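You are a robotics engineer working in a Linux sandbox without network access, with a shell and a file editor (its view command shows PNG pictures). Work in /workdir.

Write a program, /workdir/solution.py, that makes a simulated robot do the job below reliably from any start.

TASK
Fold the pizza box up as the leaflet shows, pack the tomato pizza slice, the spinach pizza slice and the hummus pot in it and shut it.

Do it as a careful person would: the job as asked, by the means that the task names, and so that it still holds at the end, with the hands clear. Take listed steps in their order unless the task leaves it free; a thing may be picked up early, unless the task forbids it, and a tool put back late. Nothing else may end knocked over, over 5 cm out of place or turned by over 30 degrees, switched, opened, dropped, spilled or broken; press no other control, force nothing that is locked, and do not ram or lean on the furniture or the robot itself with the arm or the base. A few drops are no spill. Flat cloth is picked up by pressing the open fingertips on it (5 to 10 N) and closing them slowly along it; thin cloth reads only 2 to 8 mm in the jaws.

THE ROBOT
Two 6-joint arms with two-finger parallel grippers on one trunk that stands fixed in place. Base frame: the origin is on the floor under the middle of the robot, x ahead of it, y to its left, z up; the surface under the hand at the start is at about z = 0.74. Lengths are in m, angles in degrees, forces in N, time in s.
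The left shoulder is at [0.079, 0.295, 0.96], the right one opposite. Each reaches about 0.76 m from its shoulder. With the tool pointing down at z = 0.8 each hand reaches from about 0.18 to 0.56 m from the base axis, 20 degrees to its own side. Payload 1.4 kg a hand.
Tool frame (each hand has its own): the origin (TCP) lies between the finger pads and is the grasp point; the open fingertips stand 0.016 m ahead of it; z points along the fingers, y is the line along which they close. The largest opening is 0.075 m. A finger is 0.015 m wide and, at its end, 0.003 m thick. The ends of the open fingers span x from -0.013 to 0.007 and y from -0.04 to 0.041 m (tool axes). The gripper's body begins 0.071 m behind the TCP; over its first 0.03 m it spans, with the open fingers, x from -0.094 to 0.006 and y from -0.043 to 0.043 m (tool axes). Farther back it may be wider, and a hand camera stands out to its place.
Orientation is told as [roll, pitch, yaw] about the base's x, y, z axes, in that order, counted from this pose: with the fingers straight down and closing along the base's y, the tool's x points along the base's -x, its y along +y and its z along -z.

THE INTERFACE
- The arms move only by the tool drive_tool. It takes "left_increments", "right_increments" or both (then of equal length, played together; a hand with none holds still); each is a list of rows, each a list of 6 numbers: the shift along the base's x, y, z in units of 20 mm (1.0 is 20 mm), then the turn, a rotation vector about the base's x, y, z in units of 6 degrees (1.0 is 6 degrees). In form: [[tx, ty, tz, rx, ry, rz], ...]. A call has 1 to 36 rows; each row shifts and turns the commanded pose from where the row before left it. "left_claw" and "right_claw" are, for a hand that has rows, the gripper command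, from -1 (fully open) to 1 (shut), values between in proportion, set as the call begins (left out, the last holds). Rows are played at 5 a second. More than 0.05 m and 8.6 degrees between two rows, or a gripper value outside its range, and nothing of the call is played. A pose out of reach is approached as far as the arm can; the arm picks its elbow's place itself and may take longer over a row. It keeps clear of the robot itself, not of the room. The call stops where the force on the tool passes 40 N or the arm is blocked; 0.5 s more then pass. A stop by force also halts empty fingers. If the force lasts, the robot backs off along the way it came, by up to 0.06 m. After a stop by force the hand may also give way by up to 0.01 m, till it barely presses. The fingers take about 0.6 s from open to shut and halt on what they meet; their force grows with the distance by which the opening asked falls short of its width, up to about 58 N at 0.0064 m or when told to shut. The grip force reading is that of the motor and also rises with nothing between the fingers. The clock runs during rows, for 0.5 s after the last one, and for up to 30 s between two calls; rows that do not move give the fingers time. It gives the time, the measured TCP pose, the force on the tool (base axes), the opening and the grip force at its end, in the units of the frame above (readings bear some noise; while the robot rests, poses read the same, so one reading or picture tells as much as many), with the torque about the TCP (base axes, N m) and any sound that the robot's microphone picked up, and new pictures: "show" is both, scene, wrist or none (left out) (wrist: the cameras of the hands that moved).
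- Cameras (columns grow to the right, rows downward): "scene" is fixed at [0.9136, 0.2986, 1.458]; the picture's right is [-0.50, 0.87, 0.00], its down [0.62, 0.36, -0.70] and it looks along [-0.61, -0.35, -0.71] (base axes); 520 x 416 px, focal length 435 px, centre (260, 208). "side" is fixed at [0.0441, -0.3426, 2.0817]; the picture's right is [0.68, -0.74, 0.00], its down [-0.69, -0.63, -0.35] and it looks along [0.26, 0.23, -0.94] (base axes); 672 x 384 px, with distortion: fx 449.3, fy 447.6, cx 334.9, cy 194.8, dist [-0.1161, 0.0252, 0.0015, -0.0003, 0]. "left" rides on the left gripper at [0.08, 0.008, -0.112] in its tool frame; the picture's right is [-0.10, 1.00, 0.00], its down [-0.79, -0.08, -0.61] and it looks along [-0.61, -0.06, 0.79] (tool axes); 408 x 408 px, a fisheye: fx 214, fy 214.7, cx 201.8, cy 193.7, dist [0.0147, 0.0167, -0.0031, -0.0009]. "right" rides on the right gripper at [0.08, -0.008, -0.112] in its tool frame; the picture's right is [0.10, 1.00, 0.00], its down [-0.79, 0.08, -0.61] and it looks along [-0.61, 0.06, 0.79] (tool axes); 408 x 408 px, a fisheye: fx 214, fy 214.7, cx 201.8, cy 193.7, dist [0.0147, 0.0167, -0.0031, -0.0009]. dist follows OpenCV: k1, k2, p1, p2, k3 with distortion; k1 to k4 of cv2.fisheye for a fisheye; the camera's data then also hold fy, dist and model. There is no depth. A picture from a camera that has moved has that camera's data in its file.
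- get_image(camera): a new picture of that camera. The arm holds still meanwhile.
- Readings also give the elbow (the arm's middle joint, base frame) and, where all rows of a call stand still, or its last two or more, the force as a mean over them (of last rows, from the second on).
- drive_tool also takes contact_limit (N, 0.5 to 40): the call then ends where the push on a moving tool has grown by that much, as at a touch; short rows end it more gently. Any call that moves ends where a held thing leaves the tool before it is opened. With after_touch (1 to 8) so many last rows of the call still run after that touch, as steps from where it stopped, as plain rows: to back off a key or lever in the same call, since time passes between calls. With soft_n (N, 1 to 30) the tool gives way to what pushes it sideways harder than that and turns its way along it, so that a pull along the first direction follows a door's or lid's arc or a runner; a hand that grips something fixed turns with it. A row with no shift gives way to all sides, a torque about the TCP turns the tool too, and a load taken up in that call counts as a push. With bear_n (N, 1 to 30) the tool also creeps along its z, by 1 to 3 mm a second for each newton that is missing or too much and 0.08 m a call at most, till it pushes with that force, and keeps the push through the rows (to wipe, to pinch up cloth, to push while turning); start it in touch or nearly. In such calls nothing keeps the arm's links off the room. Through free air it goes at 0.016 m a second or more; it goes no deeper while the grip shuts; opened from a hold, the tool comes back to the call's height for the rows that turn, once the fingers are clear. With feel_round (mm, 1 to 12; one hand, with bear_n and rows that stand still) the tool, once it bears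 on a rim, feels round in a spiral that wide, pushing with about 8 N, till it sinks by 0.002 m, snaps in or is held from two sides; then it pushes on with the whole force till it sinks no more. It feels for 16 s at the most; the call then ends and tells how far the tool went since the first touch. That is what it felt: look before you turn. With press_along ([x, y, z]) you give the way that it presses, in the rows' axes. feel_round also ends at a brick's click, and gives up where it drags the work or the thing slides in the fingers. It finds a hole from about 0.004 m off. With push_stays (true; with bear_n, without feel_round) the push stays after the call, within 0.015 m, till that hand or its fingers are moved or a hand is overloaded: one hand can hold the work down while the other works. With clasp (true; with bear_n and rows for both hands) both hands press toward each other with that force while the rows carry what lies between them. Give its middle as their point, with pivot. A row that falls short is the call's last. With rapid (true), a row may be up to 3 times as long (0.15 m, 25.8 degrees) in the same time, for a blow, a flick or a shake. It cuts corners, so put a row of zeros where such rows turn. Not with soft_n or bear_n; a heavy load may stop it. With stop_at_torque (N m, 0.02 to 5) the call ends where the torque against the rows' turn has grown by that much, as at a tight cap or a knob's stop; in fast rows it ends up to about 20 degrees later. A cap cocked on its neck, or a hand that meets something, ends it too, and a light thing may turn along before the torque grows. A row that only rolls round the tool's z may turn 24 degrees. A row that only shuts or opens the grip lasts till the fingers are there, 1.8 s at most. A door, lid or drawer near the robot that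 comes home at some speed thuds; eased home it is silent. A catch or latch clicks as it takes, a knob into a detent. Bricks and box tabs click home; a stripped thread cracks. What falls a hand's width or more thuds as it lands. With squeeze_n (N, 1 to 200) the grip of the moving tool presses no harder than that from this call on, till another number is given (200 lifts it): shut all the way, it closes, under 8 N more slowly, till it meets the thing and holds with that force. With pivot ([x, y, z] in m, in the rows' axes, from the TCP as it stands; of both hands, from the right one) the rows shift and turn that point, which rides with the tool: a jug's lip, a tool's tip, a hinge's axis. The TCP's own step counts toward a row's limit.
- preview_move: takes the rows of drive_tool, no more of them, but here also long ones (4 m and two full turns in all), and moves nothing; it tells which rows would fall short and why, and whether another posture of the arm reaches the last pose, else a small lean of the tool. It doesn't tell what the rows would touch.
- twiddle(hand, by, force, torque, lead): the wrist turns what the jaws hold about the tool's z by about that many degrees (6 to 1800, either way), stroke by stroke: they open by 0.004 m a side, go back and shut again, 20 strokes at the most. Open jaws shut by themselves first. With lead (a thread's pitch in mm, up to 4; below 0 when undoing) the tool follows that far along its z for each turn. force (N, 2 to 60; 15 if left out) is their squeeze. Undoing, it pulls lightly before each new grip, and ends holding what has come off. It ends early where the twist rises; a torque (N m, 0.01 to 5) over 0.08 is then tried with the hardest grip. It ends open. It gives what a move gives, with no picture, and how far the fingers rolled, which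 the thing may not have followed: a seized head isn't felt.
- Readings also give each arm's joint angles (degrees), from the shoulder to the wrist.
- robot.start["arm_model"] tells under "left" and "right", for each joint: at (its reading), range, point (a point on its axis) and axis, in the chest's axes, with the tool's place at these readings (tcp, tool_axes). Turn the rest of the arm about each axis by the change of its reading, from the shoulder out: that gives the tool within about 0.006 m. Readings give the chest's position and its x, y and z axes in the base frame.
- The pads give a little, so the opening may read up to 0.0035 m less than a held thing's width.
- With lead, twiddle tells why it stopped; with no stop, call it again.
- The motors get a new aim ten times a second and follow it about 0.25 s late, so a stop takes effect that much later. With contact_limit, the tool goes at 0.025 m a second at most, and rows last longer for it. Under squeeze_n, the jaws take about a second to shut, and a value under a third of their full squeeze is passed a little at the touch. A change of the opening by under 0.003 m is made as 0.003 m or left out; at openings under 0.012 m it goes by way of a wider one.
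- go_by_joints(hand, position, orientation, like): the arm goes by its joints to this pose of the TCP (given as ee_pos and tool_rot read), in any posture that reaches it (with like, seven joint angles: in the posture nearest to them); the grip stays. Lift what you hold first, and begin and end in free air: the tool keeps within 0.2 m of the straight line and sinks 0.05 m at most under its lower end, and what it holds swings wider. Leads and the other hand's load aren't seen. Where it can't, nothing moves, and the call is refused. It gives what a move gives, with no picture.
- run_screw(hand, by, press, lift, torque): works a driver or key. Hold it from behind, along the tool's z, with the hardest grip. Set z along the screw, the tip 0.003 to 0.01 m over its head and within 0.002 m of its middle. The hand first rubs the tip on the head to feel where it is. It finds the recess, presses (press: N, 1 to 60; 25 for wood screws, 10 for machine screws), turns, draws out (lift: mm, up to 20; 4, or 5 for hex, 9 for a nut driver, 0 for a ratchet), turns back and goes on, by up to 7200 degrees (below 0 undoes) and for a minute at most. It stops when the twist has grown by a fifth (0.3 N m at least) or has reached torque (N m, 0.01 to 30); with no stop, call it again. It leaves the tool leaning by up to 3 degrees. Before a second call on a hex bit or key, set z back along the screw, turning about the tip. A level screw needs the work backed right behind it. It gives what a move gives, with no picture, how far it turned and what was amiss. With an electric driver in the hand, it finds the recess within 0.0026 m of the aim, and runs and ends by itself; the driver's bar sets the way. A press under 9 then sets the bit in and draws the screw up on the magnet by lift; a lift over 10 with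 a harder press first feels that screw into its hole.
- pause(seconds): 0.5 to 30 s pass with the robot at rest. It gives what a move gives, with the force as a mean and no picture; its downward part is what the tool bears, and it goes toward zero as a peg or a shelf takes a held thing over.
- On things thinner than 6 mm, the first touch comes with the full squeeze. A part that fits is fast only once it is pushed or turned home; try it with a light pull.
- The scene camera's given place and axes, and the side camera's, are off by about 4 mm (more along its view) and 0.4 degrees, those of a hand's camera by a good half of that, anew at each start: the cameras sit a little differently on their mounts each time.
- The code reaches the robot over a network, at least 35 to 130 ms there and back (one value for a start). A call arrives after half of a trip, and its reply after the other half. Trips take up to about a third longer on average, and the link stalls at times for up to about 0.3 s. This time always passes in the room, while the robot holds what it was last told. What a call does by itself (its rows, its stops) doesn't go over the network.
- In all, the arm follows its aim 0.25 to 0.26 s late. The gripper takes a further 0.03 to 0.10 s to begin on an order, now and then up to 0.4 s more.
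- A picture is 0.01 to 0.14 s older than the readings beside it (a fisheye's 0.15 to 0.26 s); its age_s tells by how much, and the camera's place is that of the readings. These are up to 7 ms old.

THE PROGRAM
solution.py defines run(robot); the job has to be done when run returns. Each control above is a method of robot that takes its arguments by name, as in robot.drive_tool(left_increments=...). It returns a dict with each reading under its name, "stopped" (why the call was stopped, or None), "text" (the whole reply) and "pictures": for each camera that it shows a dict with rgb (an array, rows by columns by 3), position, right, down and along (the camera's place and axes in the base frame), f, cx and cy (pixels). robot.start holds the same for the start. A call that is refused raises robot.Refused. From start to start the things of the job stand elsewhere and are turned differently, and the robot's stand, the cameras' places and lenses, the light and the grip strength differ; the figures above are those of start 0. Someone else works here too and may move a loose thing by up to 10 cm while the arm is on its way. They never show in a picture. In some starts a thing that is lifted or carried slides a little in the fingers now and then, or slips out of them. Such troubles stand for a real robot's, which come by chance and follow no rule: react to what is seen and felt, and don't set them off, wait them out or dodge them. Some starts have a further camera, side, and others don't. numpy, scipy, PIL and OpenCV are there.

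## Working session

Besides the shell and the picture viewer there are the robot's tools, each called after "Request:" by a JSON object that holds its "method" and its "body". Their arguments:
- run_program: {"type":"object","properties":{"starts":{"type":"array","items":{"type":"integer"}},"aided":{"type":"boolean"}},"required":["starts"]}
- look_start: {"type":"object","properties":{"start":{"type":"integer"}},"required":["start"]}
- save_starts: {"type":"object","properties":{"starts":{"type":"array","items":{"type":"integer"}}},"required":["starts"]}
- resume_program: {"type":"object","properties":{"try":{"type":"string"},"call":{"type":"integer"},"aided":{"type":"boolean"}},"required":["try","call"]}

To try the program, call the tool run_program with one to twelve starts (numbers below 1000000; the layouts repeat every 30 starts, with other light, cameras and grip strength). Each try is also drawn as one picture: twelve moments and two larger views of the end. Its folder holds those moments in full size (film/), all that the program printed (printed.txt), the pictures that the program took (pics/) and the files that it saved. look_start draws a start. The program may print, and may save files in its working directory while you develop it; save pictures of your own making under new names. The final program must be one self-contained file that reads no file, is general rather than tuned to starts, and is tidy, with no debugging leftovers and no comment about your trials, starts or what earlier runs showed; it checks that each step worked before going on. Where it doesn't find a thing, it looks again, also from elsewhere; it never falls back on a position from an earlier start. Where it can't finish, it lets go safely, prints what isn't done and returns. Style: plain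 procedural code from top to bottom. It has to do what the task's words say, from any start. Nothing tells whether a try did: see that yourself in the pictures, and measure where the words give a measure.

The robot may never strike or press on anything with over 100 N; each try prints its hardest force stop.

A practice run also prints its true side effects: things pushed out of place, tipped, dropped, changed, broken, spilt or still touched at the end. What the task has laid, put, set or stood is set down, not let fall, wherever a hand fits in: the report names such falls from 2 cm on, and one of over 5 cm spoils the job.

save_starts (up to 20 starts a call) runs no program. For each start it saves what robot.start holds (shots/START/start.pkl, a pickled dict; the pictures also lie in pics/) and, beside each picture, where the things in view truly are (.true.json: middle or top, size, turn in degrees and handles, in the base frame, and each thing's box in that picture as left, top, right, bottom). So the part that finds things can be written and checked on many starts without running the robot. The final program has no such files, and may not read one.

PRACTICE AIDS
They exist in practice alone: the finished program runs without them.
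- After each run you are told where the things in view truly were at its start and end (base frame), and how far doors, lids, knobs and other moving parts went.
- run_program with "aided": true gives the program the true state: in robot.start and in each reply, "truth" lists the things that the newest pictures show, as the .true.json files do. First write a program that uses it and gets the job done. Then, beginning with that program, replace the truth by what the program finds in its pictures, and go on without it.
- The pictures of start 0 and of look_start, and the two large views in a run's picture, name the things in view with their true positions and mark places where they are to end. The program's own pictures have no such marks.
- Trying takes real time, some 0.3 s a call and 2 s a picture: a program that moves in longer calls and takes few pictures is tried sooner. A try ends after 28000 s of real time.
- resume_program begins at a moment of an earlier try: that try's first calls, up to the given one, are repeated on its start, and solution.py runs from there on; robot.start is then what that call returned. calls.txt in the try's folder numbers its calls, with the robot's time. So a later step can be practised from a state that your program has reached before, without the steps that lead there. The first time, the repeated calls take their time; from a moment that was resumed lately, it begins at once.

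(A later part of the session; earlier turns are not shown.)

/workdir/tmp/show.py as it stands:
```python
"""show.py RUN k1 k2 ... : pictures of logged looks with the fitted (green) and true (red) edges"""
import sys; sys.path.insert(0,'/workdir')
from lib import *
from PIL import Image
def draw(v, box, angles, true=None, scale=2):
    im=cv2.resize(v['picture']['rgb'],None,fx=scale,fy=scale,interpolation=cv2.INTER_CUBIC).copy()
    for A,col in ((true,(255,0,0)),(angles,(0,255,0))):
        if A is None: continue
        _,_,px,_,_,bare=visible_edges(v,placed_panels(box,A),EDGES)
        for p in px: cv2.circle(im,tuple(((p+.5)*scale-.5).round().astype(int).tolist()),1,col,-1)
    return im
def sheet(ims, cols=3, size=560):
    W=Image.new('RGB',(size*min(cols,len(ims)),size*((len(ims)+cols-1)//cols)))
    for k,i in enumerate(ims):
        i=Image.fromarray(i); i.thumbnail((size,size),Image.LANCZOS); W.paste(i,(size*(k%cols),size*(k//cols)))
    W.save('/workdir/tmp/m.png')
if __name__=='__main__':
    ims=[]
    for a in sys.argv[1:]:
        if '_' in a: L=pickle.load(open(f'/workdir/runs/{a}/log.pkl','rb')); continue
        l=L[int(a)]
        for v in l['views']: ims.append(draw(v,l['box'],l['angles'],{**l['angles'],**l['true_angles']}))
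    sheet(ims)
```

```bash
cd /workdir && grep -n "OFF.*nw: 93/55" runs/087_start7/out.txt | head -2 | cut -c1-30; k=$(grep "OFF.*nw: 93/55" runs/087_start7/out.txt | head -1 | sed -E 's/.*look#([0-9]+).*/\1/'); python3 tmp/show.py 087_start7 $k $((k+2)); sed -n '/^def scan_angles/,/^def pixel_slopes/p' src/b_track.py
```

```text
144: look#51 right 0.88 corr [
def scan_angles(views, box, tries, index, reach):
    """How well the pictures bear out each of these sets of angles."""
    supports = [edge_support(views, box, angles, index, reach) for angles in tries]
    return np.array([found.sum() - 0.45 * due.sum() for found, due in supports])


def seen_at(view, image, points):
    return sample(image, project(view["picture"], apply(inverse(view["pose"]), points)))


def best_places(score, T, reach, step, spins, count=1):
    """Try a pose shifted over a square grid and turned about its z; score(places, axes) rates the tries."""
    shifts = np.arange(-np.round(reach / step), np.round(reach / step) + 1) * step
    places = apply(T, np.stack(np.meshgrid(shifts, shifts, [0.0]), -1).reshape(-1, 3))
    axes = [T[:3, :3] @ turn([0, 0, spin]) for spin in spins]
    scores, found = np.array([score(places[:, None], R) for R in axes]), []
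    for _ in range(count):
        j, k = np.unravel_index(scores.argmax(), scores.shape)
        found.append((scores[j, k], pose(places[k], axes[j])))
        scores[max(0, j - 2):j + 3, np.linalg.norm(places - places[k], axis=1) < 2.5 * step] = -np.inf
    return found


def search_box(views, box, angles, reach, spin):
    """The place on the table, within a reach and a turn of this one, where the box's outline best parts card from table."""
    probes = []
    for view in views:
        _, point, _, aside, bare = edges_from(view["pose"][:3, 3], placed_panels(box, angles), EDGES[::3])
        out = aside[bare] @ box[:3, :3] * [1, 1, 0]
        card = np.clip((view["brown"] - 0.14) / 0.16, 0, 1)
        probes.append((view, apply(inverse(box), point[bare]), out / (np.sqrt(dot(out, out)) + 1e-9),
                       card * view["free"], (1 - card) * view["free"]))

    def scorer(gap):
        return lambda places, R: sum((seen_at(view, card, places + (point - gap * out) @ R.T)
                                      * seen_at(view, table, places + (point + gap * out) @ R.T)).sum(1)
                                     for view, point, out, card, table in probes)

    rough = best_places(scorer(0.015), box, reach, 0.02, np.arange(-spin, spin + 1, 7.5), 5)
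    return max((best_places(scorer(0.007), T, 0.018, 0.006, np.arange(-8, 9, 2))[0] for _, T in rough), key=lambda p: p[0])[1]


FINGER_OUTLINE = [
    [(8.3, -39.1, 11.3), (7.7, -44.0, -14.0), (8.1, -52.3, -34.8), (7.9, -59.2, -51.3), (8.1, -59.2, -69.3)],
    [(-35.2, -37.4, -32.9), (-16.0, -36.4, -4.7), (6.2, -35.8, 12.0)],
    [(1.3, 36.6, 17.0), (-24.2, 37.1, -9.3), (-45.9, 37.4, -42.2)],
    [(8.0, 60.6, -58.7), (7.6, 60.0, -52.4), (8.6, 50.9, -34.3), (8.4, 43.0, -14.5), (7.8, 39.2, 10.3)],
    [(3.2, -5.5, -61.5), (2.5, -25.8, -61.0)], [(2.3, 18.3, -71.8), (2.2, -1.1, -71.8)]]


def fit_mount(picture, mount, mirror):
    """Where a hand's camera truly sits on the tool, from the outline of the open fingers (mm, of the right hand)."""
    pieces = np.array([pair for line in FINGER_OUTLINE for pair in zip(line, line[1:])]) * [1, mirror, 1] / 1000
    span = pieces[:, 1] - pieces[:, 0]
    point = (pieces[:, :1] + span[:, None] * np.linspace(0.1, 0.9, 7)[:, None]).reshape(-1, 3)
    along = np.repeat(span, 7, 0) * 0.02 * mirror
    red = cv2.GaussianBlur(picture["rgb"][..., 0].astype(np.float32), (0, 0), 0.7)
    prior, moved = np.diag(np.repeat([0.002, 0.25], 3) ** -2.0), np.zeros(6)
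    for reach in (12, 7, 4, 2.5, 2):
        pixel, ahead = project(picture, apply(inverse(mount), np.stack([point, point + along])))
        normal = (ahead - pixel)[:, ::-1] * [-1, 1] / np.linalg.norm(ahead - pixel, axis=1)[:, None]
        steps = np.arange(-reach - 1, reach + 1.01, 0.25)
        line = sample(red, pixel[:, None] + steps[None, :, None] * normal[:, None])
        rise = (line[:, 8:] - line[:, :-8]) * (line[:, :-8] < 90)
        error, slope = steps[4:-4][rise.argmax(1)], pixel_slopes(picture, inverse(mount), point, normal)[1]
        J, step = -np.c_[slope, np.radians(np.cross(point - mount[:3, 3], slope))], np.zeros(6)
        for _ in range(4):
            weight = 0.5 * (rise.max(1) > 25) / ((reach / 6) ** 2 + (error - J @ step) ** 2)
            step = np.linalg.solve(J.T @ (J * weight[:, None]) + prior, J.T @ (weight * error) - prior @ moved)
        moved += step
        mount = pose(step[:3]) @ about(mount[:3, 3], step[3:]) @ mount
    return mount, np.mean((rise.max(1) > 25) & (np.abs(error - J @ step) < 0.6))


# ---------------------------------------------------------------- finding the food
# A piece's frame has its origin in the middle of its top; a slice has its crust at +y.

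TOMATO, SPINACH, POT = "tomato pizza slice", "spinach pizza slice", "hummus pot"
FOOD_SIZE = {TOMATO: mm(48, 104, 16), SPINACH: mm(48, 104, 16), POT: mm(52, 52, 21)}
RING = np.array([[cosd(a), sind(a), 0] for a in range(0, 360, 15)])


def ramp(value, low, high):
    return np.clip((value - low) / (high - low), 0, 1)


def slice_scorer(view, name, gap):
    """Rates places by how well a rectangle of topping, of this slice's colour, and the bread under it end where they should."""
    red, yellow = view["shade"][..., 0] - view["shade"][..., 1], view["shade"][..., 1] - view["shade"][..., 2]
    sauce = ramp(red, 0.42, 0.58) * ramp(red - yellow, -0.15, 0.05) if name == TOMATO else ramp(-red, -0.04, 0.08) * ramp(yellow, 0.2, 0.35)
    topping = np.maximum(sauce, ramp(-red, -0.24, -0.14) * ramp(yellow, 0.3, 0.42))
    rim = [(s * 21.5, y, 0, s, 0, 0) for s in (-1, 1) for y in np.linspace(-44, 32, 10)]
    rim = np.array(rim + [(x, y, 0, 0, s, 0) for s, y in ((-1, -50), (1, 39)) for x in np.linspace(-15, 15, 5)])
    within, beyond = (rim[:, :3] / 1000 + s * gap * rim[:, 3:] for s in (-1, 1))
    middle = np.array([(x, y, 0) for x in (-12, 0, 12) for y in np.linspace(-42, 32, 9)]) / 1000
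    ends = [np.array([(x / 1000, s * y, z) for x in (-14, 0, 14) for s in (-1, 1)])
            for y, z in ((0.052 - gap, 0), (0.052 + gap, 0), (0.052 + gap, -0.016))]
    cheese = ramp(-red, -0.42, -0.28) * ramp(yellow, 0.3, 0.42)

    def score(places, R):
        def at(image, points):
            return seen_at(view, image, places + points @ R.T)
        border = (at(topping, within) * (1 - at(topping, beyond))).mean(1)
        colours = ramp(at(sauce, middle).mean(1), 0.03, 0.25) * ramp(at(cheese, middle).mean(1), -0.05, 0.08)
        on, *off = (at(view["brown"], points) for points in ends)
        return (0.72 * border + 0.28 * ramp(on - np.minimum(*off), 0.08, 0.28).mean(1)) * colours
    return score


def pot_scorer(view, name, gap):
    """Rates places by how well an even cream disc, brighter or yellower than what is round it, with a word on it, shows there."""
    bright = view["shade"][..., :2].mean(2)
    red, yellow = view["shade"][..., 0] - view["shade"][..., 1], view["shade"][..., 1] - view["shade"][..., 2]
    cream = ramp(bright, -1.0, -0.7) * ramp(-red, -0.2, -0.14) * ramp(-yellow, -0.42, -0.33)
    cream *= np.maximum(ramp(yellow, 0.03, 0.11), 0.2 + 0.8 * ramp(bright, -0.05, 0.05))
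    within, beyond, word = RING * (0.026 - gap), RING * (0.026 + gap), np.vstack([RING[::3] * 0.004, RING[::2] * 0.009])

    def score(places, R):
        def at(image, points):
            return seen_at(view, image, places + points @ R.T)
        lid = at(bright, within)
        step = lid - at(bright, beyond)
        rim = ramp(np.maximum(0, step) + 2 * np.maximum(0, at(yellow, within) - at(yellow, beyond)), 0.01, 0.18) * ramp(step, -0.26, -0.12)
        even = ramp(-np.median(np.abs(lid - at(bright, RING * 0.015)), 1), -0.11, -0.06)
        middle = at(bright, word).mean(1)
        darker = ramp(np.percentile(lid, 75, axis=1) - middle, -0.02, 0.04) * ramp(middle - np.median(lid, 1), -0.55, -0.35)
        return ((rim * at(cream, within)).mean(1) * even * (0.3 + 0.7 * darker)) ** 1.6
    return score


def near_pot_scorer(view, name, gap):
    """Rates places near by how well the colour changes across the rims of the pot's lid and foot, in light or shade."""
    red, yellow = view["shade"][..., 0] - view["shade"][..., 1], view["shade"][..., 1] - view["shade"][..., 2]
    bright = view["shade"][..., :2].mean(2)
    colour, glare = np.dstack([yellow, 0.25 * bright]), ramp(bright, -0.1, 0.1)
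    cream = np.maximum(glare, ramp(yellow, 0.0, 0.06)) * ramp(-yellow, -0.5, -0.4) * ramp(-red, -0.24, -0.18)

    def score(places, R):
        def at(image, points):
            return seen_at(view, image, places + points @ R.T)
        front = RING[RING @ R.T @ unit((view["pose"][:3, 3] - places.mean((0, 1))) * [1, 1, 0]) > 0.6]
        within, beyond = (np.vstack([RING * (0.026 + d), front * (0.02 + d) - [0, 0, 0.021]]) for d in (-gap, gap))
        rim = ramp(np.linalg.norm(at(colour, within) - at(colour, beyond), axis=2), 0.02, 0.12)
        even = ramp(-np.median(np.abs(at(yellow, within[:len(RING)]) - at(yellow, RING * 0.013)), 1), -0.09, -0.045)
        return (rim.mean(1) * even * at(cream, RING * 0.018).mean(1)) ** 1.7
    return score


def fit_lid(view, T):
    """The place of the pot's lid, close by: its size in the picture tells the distance better than the table does."""
    shade = np.log(cv2.GaussianBlur(view["picture"]["rgb"].astype(np.float32), (0, 0), 0.7) + 10)
    colour = np.dstack([shade[..., 1] - shade[..., 2], 0.25 * shade[..., :2].mean(2)])
    rim, back = np.array([[cosd(a), sind(a), 0] for a in range(0, 360, 6)]) * 0.0255, inverse(view["pose"])
    prior, moved = np.eye(3) / 0.005 ** 2, np.zeros(3)
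    for reach in (4, 3, 2, 2):
        point = apply(T, rim) + moved
        pixel, ahead = project(view["picture"], apply(back, np.stack([point, point + np.cross(T[:3, 2], rim @ T[:3, :3].T) / 50])))
        normal = (ahead - pixel)[:, ::-1] * [-1, 1] / np.linalg.norm(ahead - pixel, axis=1)[:, None]
        steps = np.arange(-reach - 1, reach + 1.01, 0.25)
        line = pixel[:, None] + steps[None, :, None] * normal[:, None]
        change = np.linalg.norm(sample(colour, line[:, 8:]) - sample(colour, line[:, :-8]), axis=2)
        error, J, step = steps[4:-4][change.argmax(1)], pixel_slopes(view["picture"], back, point, normal)[1], np.zeros(3)
        for _ in range(4):
            weight = 0.3 * (change.max(1) > 0.02) * sample(view["free"], line).min(1) / (0.25 + (error - J @ step) ** 2)
            step = np.linalg.solve(J.T @ (J * weight[:, None]) + prior, J.T @ (weight * error) - prior @ moved)
        moved += step
    return pose(moved * [1, 1, 0]) @ T


def search_food(views, name, T, reach, spin):
    """The best place for a piece of food within a reach and a turn of this one, and how well it shows there (0 to 1 a view)."""
    distance = np.linalg.norm(views[0]["pose"][:3, 3] - T[:3, 3])

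    def scorer(gap):
        rater = slice_scorer if name != POT else near_pot_scorer if reach < 0.05 and distance < 0.25 else pot_scorer
        scores = [rater(view, name, gap) for view in views]
        return lambda places, R: sum(score(places, R) for score in scores)

    def spins(most, step):
        return [0] if name == POT else np.arange(-most, most + 0.1, step)

    fine = scorer(0.004)
    rough = best_places(scorer(0.007), T, reach, 0.008, spins(spin, 15), 4)
    score, T = max((best_places(fine, T, 0.008, 0.002, spins(9, 3))[0] for _, T in rough), key=lambda p: p[0])
    T = best_places(scorer(0.002), T, 0.003, 0.00075, spins(3, 1))[0][1]
    return fit_lid(views[0], T) if name == POT and reach < 0.05 and distance < 0.15 else T, score
```

View /workdir/tmp/m.png

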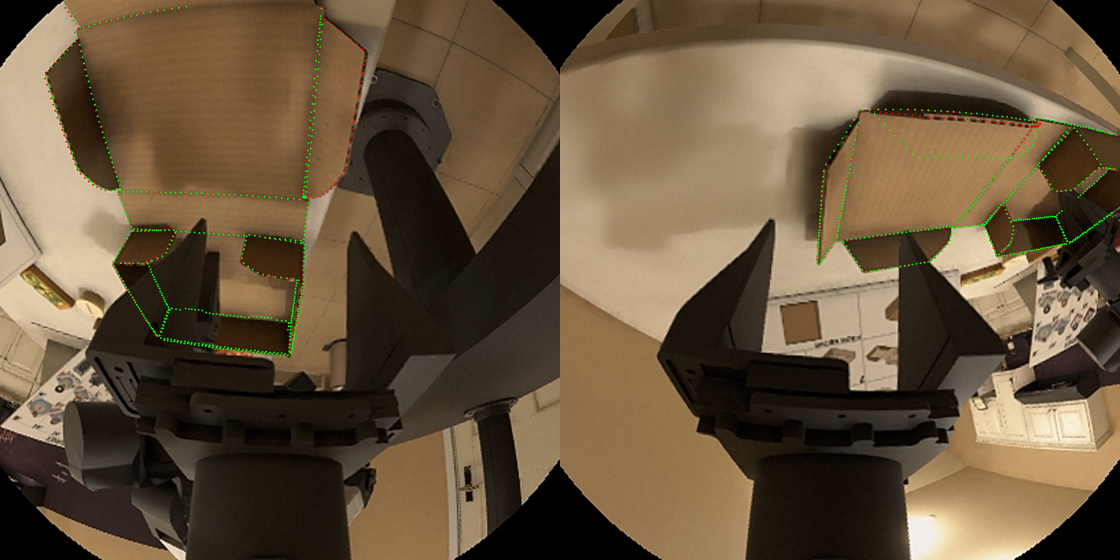

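```bash
cd /workdir && wc -l src/*.py && cat src/c_arm.py
```

```text
   160 src/a_geom.py
   391 src/b_track.py
   345 src/c_arm.py
   232 src/d_see.py
   236 src/dev.py
   163 src/e_place.py
   392 src/f_fold.py
   267 src/g_pack.py
   110 src/h_shut.py
    55 src/i_main.py
  2351 total
from b_track import *


# ---------------------------------------------------------------- the arms

HANDS = ("left", "right")
OTHER = dict(zip(HANDS, HANDS[::-1]))
JOINTS = [0, 1, 3, 4, 5, 6]
STIFFNESS = np.array([80.0, 80, 80, 10, 10, 10])       # N m per radian
FLEX = np.array([0.03, 0.035, 0.065, 0.065, 0.1, 0])   # the share of a joint's give that its reading misses
MOST_LEAD, MOST_GAP = 15.0, 0.15                       # how far a command may lead: degrees a joint, m at the tool
STRETCHED = 24.0                                       # degrees: an elbow straighter than this is of no use
TIP = (0, 0, 16)                                       # mm: between the fingertips, in the tool's frame
WIDEST = 75.0                                          # mm
TABLE = 0.74
SHORTFALL = re.compile(r"out of reach.*\(row (\d+): (.*); short by ([\d.]+) m and ([\d.]+) degrees")

world = {}                                             # the robot, its last reply and all that is known of the scene


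class Halted(Exception):
    """A move ended against something, or what the hand worked on was not as it should be."""


class NotDone(Exception):
    """A step could not be finished."""


def start_arms(robot):
    reply = robot.start
    world.update(robot=robot, reply=reply, heard="")
    for hand in HANDS:
        model = reply["arm_model"][hand]
        chest = pose(reply["chest position"], np.array(reply["chest axes"]).T)
        u, _, vt = np.linalg.svd(chest[:3, :3] @ np.array(model["tool_axes"]).T)
        world[hand] = {
            "points": apply(chest, np.array(model["point"])[JOINTS]),
            "axes": np.array([unit(chest[:3, :3] @ model["axis"][k]) for k in JOINTS]),
            "at": np.array(model["at"])[JOINTS], "range": np.array(model["range"])[JOINTS],
            "tool": pose(apply(chest, model["tcp"]), u @ vt),
            "command": read_pose(reply, hand), "adrift": False,
            "offset": np.zeros(6),                     # true joint angles less those read
            "lag": np.array([[0.33, 1.05, 0.45, 0.55, 0.75, 0.45],           # command less reading, turning up
                             [-0.37, -1.15, -0.9, -0.47, -0.8, -0.6]]),      # and turning down
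            "push": np.zeros(6),                       # force and torque that the tool is asked to exert
        }
        world[hand]["range"][2, 0] = STRETCHED


def forward(hand, joints):
    """The tool's pose at these joint angles, and its Jacobian."""
    arm = world[hand]
    T, points, axes = np.eye(4), [], []
    for point, axis, angle in zip(arm["points"], arm["axes"], joints - arm["at"]):
        points.append(apply(T, point))
        axes.append(T[:3, :3] @ axis)
        T = T @ about(point, axis * angle)
    T = T @ arm["tool"]
    return T, np.hstack([np.cross(axes, T[:3, 3] - points), axes]).T


def pose_error(goal, T):
    return np.r_[goal[:3, 3] - T[:3, 3], cv2.Rodrigues(goal[:3, :3] @ T[:3, :3].T)[0].ravel()]


def solve(hand, goal, joints):
    """Joint angles for a tool pose, from a guess near by, and whether they meet it."""
    for _ in range(25):
        T, J = forward(hand, joints)
        error = pose_error(goal, T)
        if np.abs(error).max() < 2e-5:
            return joints, True
        step = np.degrees(np.linalg.solve(J.T @ J + 1e-6 * np.eye(6), J.T @ error))
        joints = joints + step / max(1.0, np.abs(step).max() / 25)
    return joints, False


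def reach_for(hand, goal, joints):
    """Joint angles for the next pose of a path; at the end of its reach, the tool leans rather than falls short."""
    limits = world[hand]["range"] + world[hand]["offset"][:, None] + [2, -2]
    found, met = solve(hand, goal, joints)
    if met and np.array_equal(found, np.clip(found, *limits.T)):
        return found
    weight = np.repeat([1, 0.04], 3)
    for _ in range(8):
        T, J = forward(hand, joints)
        error = pose_error(goal, T) * weight
        bounds = np.radians(limits.T - joints)
        joints = joints + 0.7 * np.degrees(lsq_linear(J * weight[:, None], error, bounds, "bvls").x)
    if np.linalg.norm(error) > 0.015:
        raise Halted("a pose is out of reach")
    return joints


def joint_room(hand, goal):
    """By how many degrees the joints stay within their ranges at a pose; below zero where it is out of reach."""
    arm = world[hand]
    way = goal[:3, 3] - arm["points"][0]
    heading = np.degrees(np.arctan2(way[1], way[0])) * np.sign(arm["axes"][0][2])
    joints, met = solve(hand, goal, np.array([heading, 45.0, 90, 45, 90, 0]))
    joints = (joints - arm["offset"] + 180) % 360 - 180
    return np.minimum(joints - arm["range"][:, 0], arm["range"][:, 1] - joints).min() if met else -90.0


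def read_joints(hand):
    reply = world["reply"]
    return solve(hand, read_pose(reply, hand), np.array(reply[hand + "_joint angles"])[JOINTS])[0]


def give(hand, joints, push):
    """How far each joint's command has to lead for the tool to push with this force and torque."""
    J = forward(hand, joints)[1]
    lead = J.T @ push / STIFFNESS
    return np.degrees(lead) / max(1.0, np.degrees(np.abs(lead).max()) / MOST_LEAD, np.linalg.norm(J[:3] @ lead) / MOST_GAP)


def true_joints(hand):
    joints = read_joints(hand) + world[hand]["offset"]
    return joints - FLEX * give(hand, joints, world[hand]["push"])


def true_pose(hand):
    return forward(hand, true_joints(hand))[0]


def correct(hand, T, joints):
    """Learn the joints' offsets from where the tool is found to be at these angles."""
    world[hand]["offset"] = world[hand]["offset"] + solve(hand, T, joints)[0] - joints


def opening(hand):
    return world["reply"][hand + "_opening"] * 1000


def wrench(T, at, force):
    """Force and torque about the TCP, for a force in the box's axes at a point of the tool (mm), and a torque if given."""
    load = (np.r_[force, 0, 0, 0][:6].reshape(2, 3) @ world["box"][:3, :3].T).ravel()
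    return load + np.r_[0, 0, 0, np.cross(T[:3, :3] @ mm(*at), load[:3])]


def between(a, b, step, turn_step=4.0):
    """Poses from after a up to b, evenly spaced."""
    shift, spin = b[:3, 3] - a[:3, 3], turn_vector(b[:3, :3] @ a[:3, :3].T)
    count = int(max(1, np.ceil(np.linalg.norm(shift) / step), np.ceil(np.linalg.norm(spin) / turn_step)))
    return [pose(a[:3, 3] + shift * k / count, turn(spin * k / count) @ a[:3, :3]) for k in range(1, count + 1)]


def command_pose(hand, joints):
    limits = world[hand]["range"]
    return forward(hand, np.clip(joints, limits[:, 0] + 1.5, limits[:, 1] - 1.5))[0]


def commands_for(hand, path, pushes):
    """Commands that make the soft, rubbing joints follow a path of true poses and exert the given pushes."""
    arm = world[hand]
    joints = [true_joints(hand)]
    for goal in path:
        joints.append(reach_for(hand, goal, joints[-1]))
    joints = np.array(joints)
    loads = [(1 + FLEX) * give(hand, q, push) for q, push in zip(joints, [arm["push"]] + pushes)]
    steps = np.diff(joints, axis=0)
    middle, half = arm["lag"].mean(0), (arm["lag"][0] - arm["lag"][1]) / 2
    aims, lead = [], np.zeros(6)
    for k in range(len(steps)):
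        ahead = steps[k:k + 3].sum(0) if k + 1 < len(steps) else steps[max(0, k - 2):].sum(0)
        lead = np.where(np.abs(ahead) > 0.06, np.sign(ahead), lead * 0.7)
        if k == 0:
            aims.append(joints[0] + middle + half * lead * 0.8 + loads[0])
        aims.append(joints[k + 1] + middle + half * lead + loads[k + 1])
    arm["push"] = pushes[-1]
    return [command_pose(hand, q - arm["offset"]) for q in aims], joints


def fell_short(hand, reply, poses):
    """After a row that the arm could not reach, note what is commanded now. Gives the poses left, moved off what was in the way."""
    row, reason, far, angle = SHORTFALL.search(reply["text"]).groups()
    a, b = poses[int(row) - 1:int(row) + 1]
    step = pose_error(b, a)
    sizes = np.array([np.linalg.norm(step[:3]) * 1000, np.degrees(np.linalg.norm(step[3:]))])
    share = np.clip(1 - sizes @ [float(far) * 1000, float(angle)] / (sizes @ sizes + 1e-9), 0, 1)
    world[hand].update(command=pose(a[:3, 3] + share * step[:3], turn(share * np.degrees(step[3:])) @ a[:3, :3]), adrift=True)
    if "body" not in reason and "joint" not in reason:
        raise Halted(reason)
    away = [1, 0, 0] if "body" in reason else unit(world[hand]["points"][1] - b[:3, 3])
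    return [pose(0.005 * np.array(away)) @ T for T in poses[int(row):]]


def play(hand, poses, jaws=None, **options):
    """Send commanded poses to a hand. Gives whether all were played; a push that is only held up is no reason to halt."""
    arm, shortfalls = world[hand], 0
    bearing = arm["push"].any() or np.linalg.norm(arm["command"][:3, 3] - world["reply"][hand + "_ee_pos"]) > 0.03
    if jaws is not None:
        options[hand + "_claw"] = float(np.clip(1 - 2 * jaws / WIDEST, -1, 1))
    while poses:
        path = [arm["command"]]
        for goal in poses:
            path += between(path[-1], goal, 0.045, 8.0)
        steps = [pose_error(b, a) for a, b in zip(path, path[1:37])]
        options[hand + "_increments"] = [np.r_[step[:3] / 0.02, np.degrees(step[3:]) / 6].round(5).tolist() for step in steps]
        arm["command"], poses = path[len(steps)], path[37:]
        reply = world["reply"] = world["robot"].drive_tool(**options)
        world["heard"] += " ".join(line for line in reply["text"].split("\n") if line.startswith("heard"))
        if reply["stopped"]:
            pushes = {one: world[one]["push"] for one in HANDS}
            for one in HANDS:
                world[one].update(command=read_pose(reply, one), push=np.zeros(6), adrift=False)
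            if pushes[OTHER[hand]].any():
                lean_on(OTHER[hand], pushes[OTHER[hand]])
            if "left the tool" in reply["stopped"] or "blocked" in reply["stopped"] and bearing:
                return False
            raise Halted(reply["stopped"])
        if SHORTFALL.search(reply["text"]):
            poses, shortfalls = fell_short(hand, reply, path), shortfalls + 1
            if shortfalls > 6:
                raise Halted("a pose was out of reach")
    return True


def restart_command(hand):
    """Make the commanded pose known again after the arm has fallen short of it."""
    reply = world["reply"]
    world["reply"] = world["robot"].go_by_joints(hand=hand, position=reply[hand + "_ee_pos"], orientation=reply[hand + "_tool_rot"],
                                                 like=reply[hand + "_joint angles"])
    world[hand].update(command=read_pose(reply, hand), push=np.zeros(6), adrift=False)


def lean_on(hand, push):
    """Exert a force and torque from where the tool stands."""
    arm = world[hand]
    for _ in range(3):
        joints, arm["push"] = true_joints(hand), push
        if play(hand, [command_pose(hand, joints - arm["offset"] + arm["lag"].mean(0) + (1 + FLEX) * give(hand, joints, push))] * 2):
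            return
    raise Halted("a push could not be kept up")


def follow(hand, path, push=(0, 0, 0), at=TIP, jaws=None, rest=1, fade=4, **options):
    """Take the tool along true poses, one a row, while its push (N, box axes) goes over to the given ones."""
    arm = world[hand]
    forces = np.broadcast_to(np.asarray(push, float), (len(path), np.shape(push)[-1]))
    for _ in range(4):
        shares = np.minimum(1, np.arange(1, len(path) + 1) / min(len(path), fade))
        pushes = [arm["push"] * (1 - share) + share * wrench(T, at, force) for T, force, share in zip(path, forces, shares)]
        commands, joints = commands_for(hand, path, pushes)
        if play(hand, commands + commands[-1:] * rest, jaws, **options):
            return joints
        here = true_pose(hand)
        nearest = np.argmin([np.linalg.norm(pose_error(T, here) * [1, 1, 1, 0.1, 0.1, 0.1]) for T in path])
        left = np.minimum(np.arange(nearest, max(len(path), nearest + 3)), len(path) - 1)
        path, forces = [path[k] for k in left], forces[left]
    raise Halted("the move was cut short again and again")


def stay(hand, rows, push=(0, 0, 0), **options):
    follow(hand, [true_pose(hand)] * rows, push, **options)


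def move(hand, *goals, step=0.02, **options):
    """Go through free air by way of these poses, easing in at the end, and learn how far the joints lag."""
    arm, path = world[hand], [true_pose(hand)]
    for goal in goals:
        if len(path) == 1 or np.abs(pose_error(goal, path[-1])).max() > 1e-4:
            path += between(path[-1], goal, step, 5.0)
    last = pose_error(path[-1], path[-2])
    ending = [pose(path[-1][:3, 3] - last[:3] * f, turn(-np.degrees(last[3:]) * f) @ path[-1][:3, :3]) for f in (0.45, 0.15, 0)]
    joints = follow(hand, path[1:-1] + ending, **options)
    if len(joints) > 4 and "push" not in options and not arm["adrift"]:
        reached = read_joints(hand)
        lag, last = solve(hand, arm["command"], reached)[0] - reached, joints[-1] - joints[-4]
        for j in np.where((np.abs(last) > 0.4) & (np.abs(last) < 5))[0]:
            way = int(last[j] < 0)
            if abs(lag[j] - arm["lag"][way, j]) < 1.0:
                arm["lag"][way, j] += 0.3 * np.clip(lag[j] - arm["lag"][way, j], -0.5, 0.5)


def settle(hand, goal, within=1.2):
    """Nudge the tool till it is within so many mm of its goal; a joint that has hardly any way to go is left alone."""
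    arm = world[hand]
    weight = np.array([1000, 1000, 700, 60, 60, 40.0])
    middle, half = arm["lag"].mean(0), (arm["lag"][0] - arm["lag"][1]) / 2
    for _ in range(4):
        joints = read_joints(hand)
        T, J = forward(hand, joints + arm["offset"])
        error = pose_error(goal, T) * weight
        if np.linalg.norm(error[:3]) < within and np.linalg.norm(error[3:]) < 1.5:
            break
        used = np.ones(6, bool)
        while True:
            step = np.zeros(6)
            step[used] = np.degrees(np.linalg.lstsq(J[:, used] * weight[:, None], error, rcond=0.002)[0])
            size = np.where(used, np.abs(step), np.inf)
            if size.min() > 0.2 or used.sum() == 2:
                break
            used[size.argmin()] = False
        aims = [joints + middle + f * step + g * half * np.sign(step) for f, g in ((0, 0.6), (0.6, 0.9), (1, 0.95))]
        play(hand, [command_pose(hand, q) for q in aims])


def steer(hand, path, pushes, at=TIP, extra=(0, 0, 0), gain=0.5, **options):
    """Follow a short stretch in touch with the work. Gives the push to add on the next one, to make up what it fell short."""
    pushes = np.array(pushes, float)
    pushes[..., :3] += extra
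    follow(hand, path, pushes, at, **options)
    T, J = forward(hand, true_joints(hand))
    J = J[:3] + np.cross(J[3:].T, T[:3, :3] @ mm(*at)).T
    short = apply(path[-1], mm(*at)) - apply(T, mm(*at))
    more = np.clip(gain * np.linalg.solve(J @ (J / STIFFNESS).T, short) @ world["box"][:3, :3], -1.5, 1.5)
    world[hand]["push"] = world[hand]["push"] + wrench(T, at, more)
    return extra + more


# Poses over the box are given in mm in its frame.

def facing(yaw=0, lean=0, tilt=0):
    """The tool's axes: turned by yaw, its fingertips tilted away from the robot and then leant toward the front wall."""
    return turn([lean, 0, 0]) @ turn([0, -tilt, 0]) @ tool_matrix(0, 0, yaw)


def spot(point, axes, at=TIP, frame=None):
    """The tool's pose that has a point of it at a place over the box, or in another frame."""
    return (world["box"] if frame is None else frame) @ pose(mm(*point) - axes @ mm(*at), axes)


def where(hand, at=TIP):
    return apply(inverse(world["box"]) @ true_pose(hand), mm(*at)) * 1000


def raised(T, height):
    return pose(mm(0, 0, height)) @ T


def lifted(T, height):
    """The pose, raised if need be till the fingertips are so many mm over the table."""
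    return raised(T, max(0, height - (apply(T, mm(*TIP))[2] - TABLE) * 1000))


def approach(hand, goal, height=105, **options):
    """Go to a pose by way of a safe height."""
    move(hand, lifted(true_pose(hand), height), lifted(goal, height), goal, step=0.03, **options)


def stretches(way, rows):
    """The rows of numbers that lead evenly from each line of a table to the next."""
    way = np.array(way, float)
    return [np.linspace(a, b, rows + 1)[1:] for a, b in zip(way, way[1:])]
```

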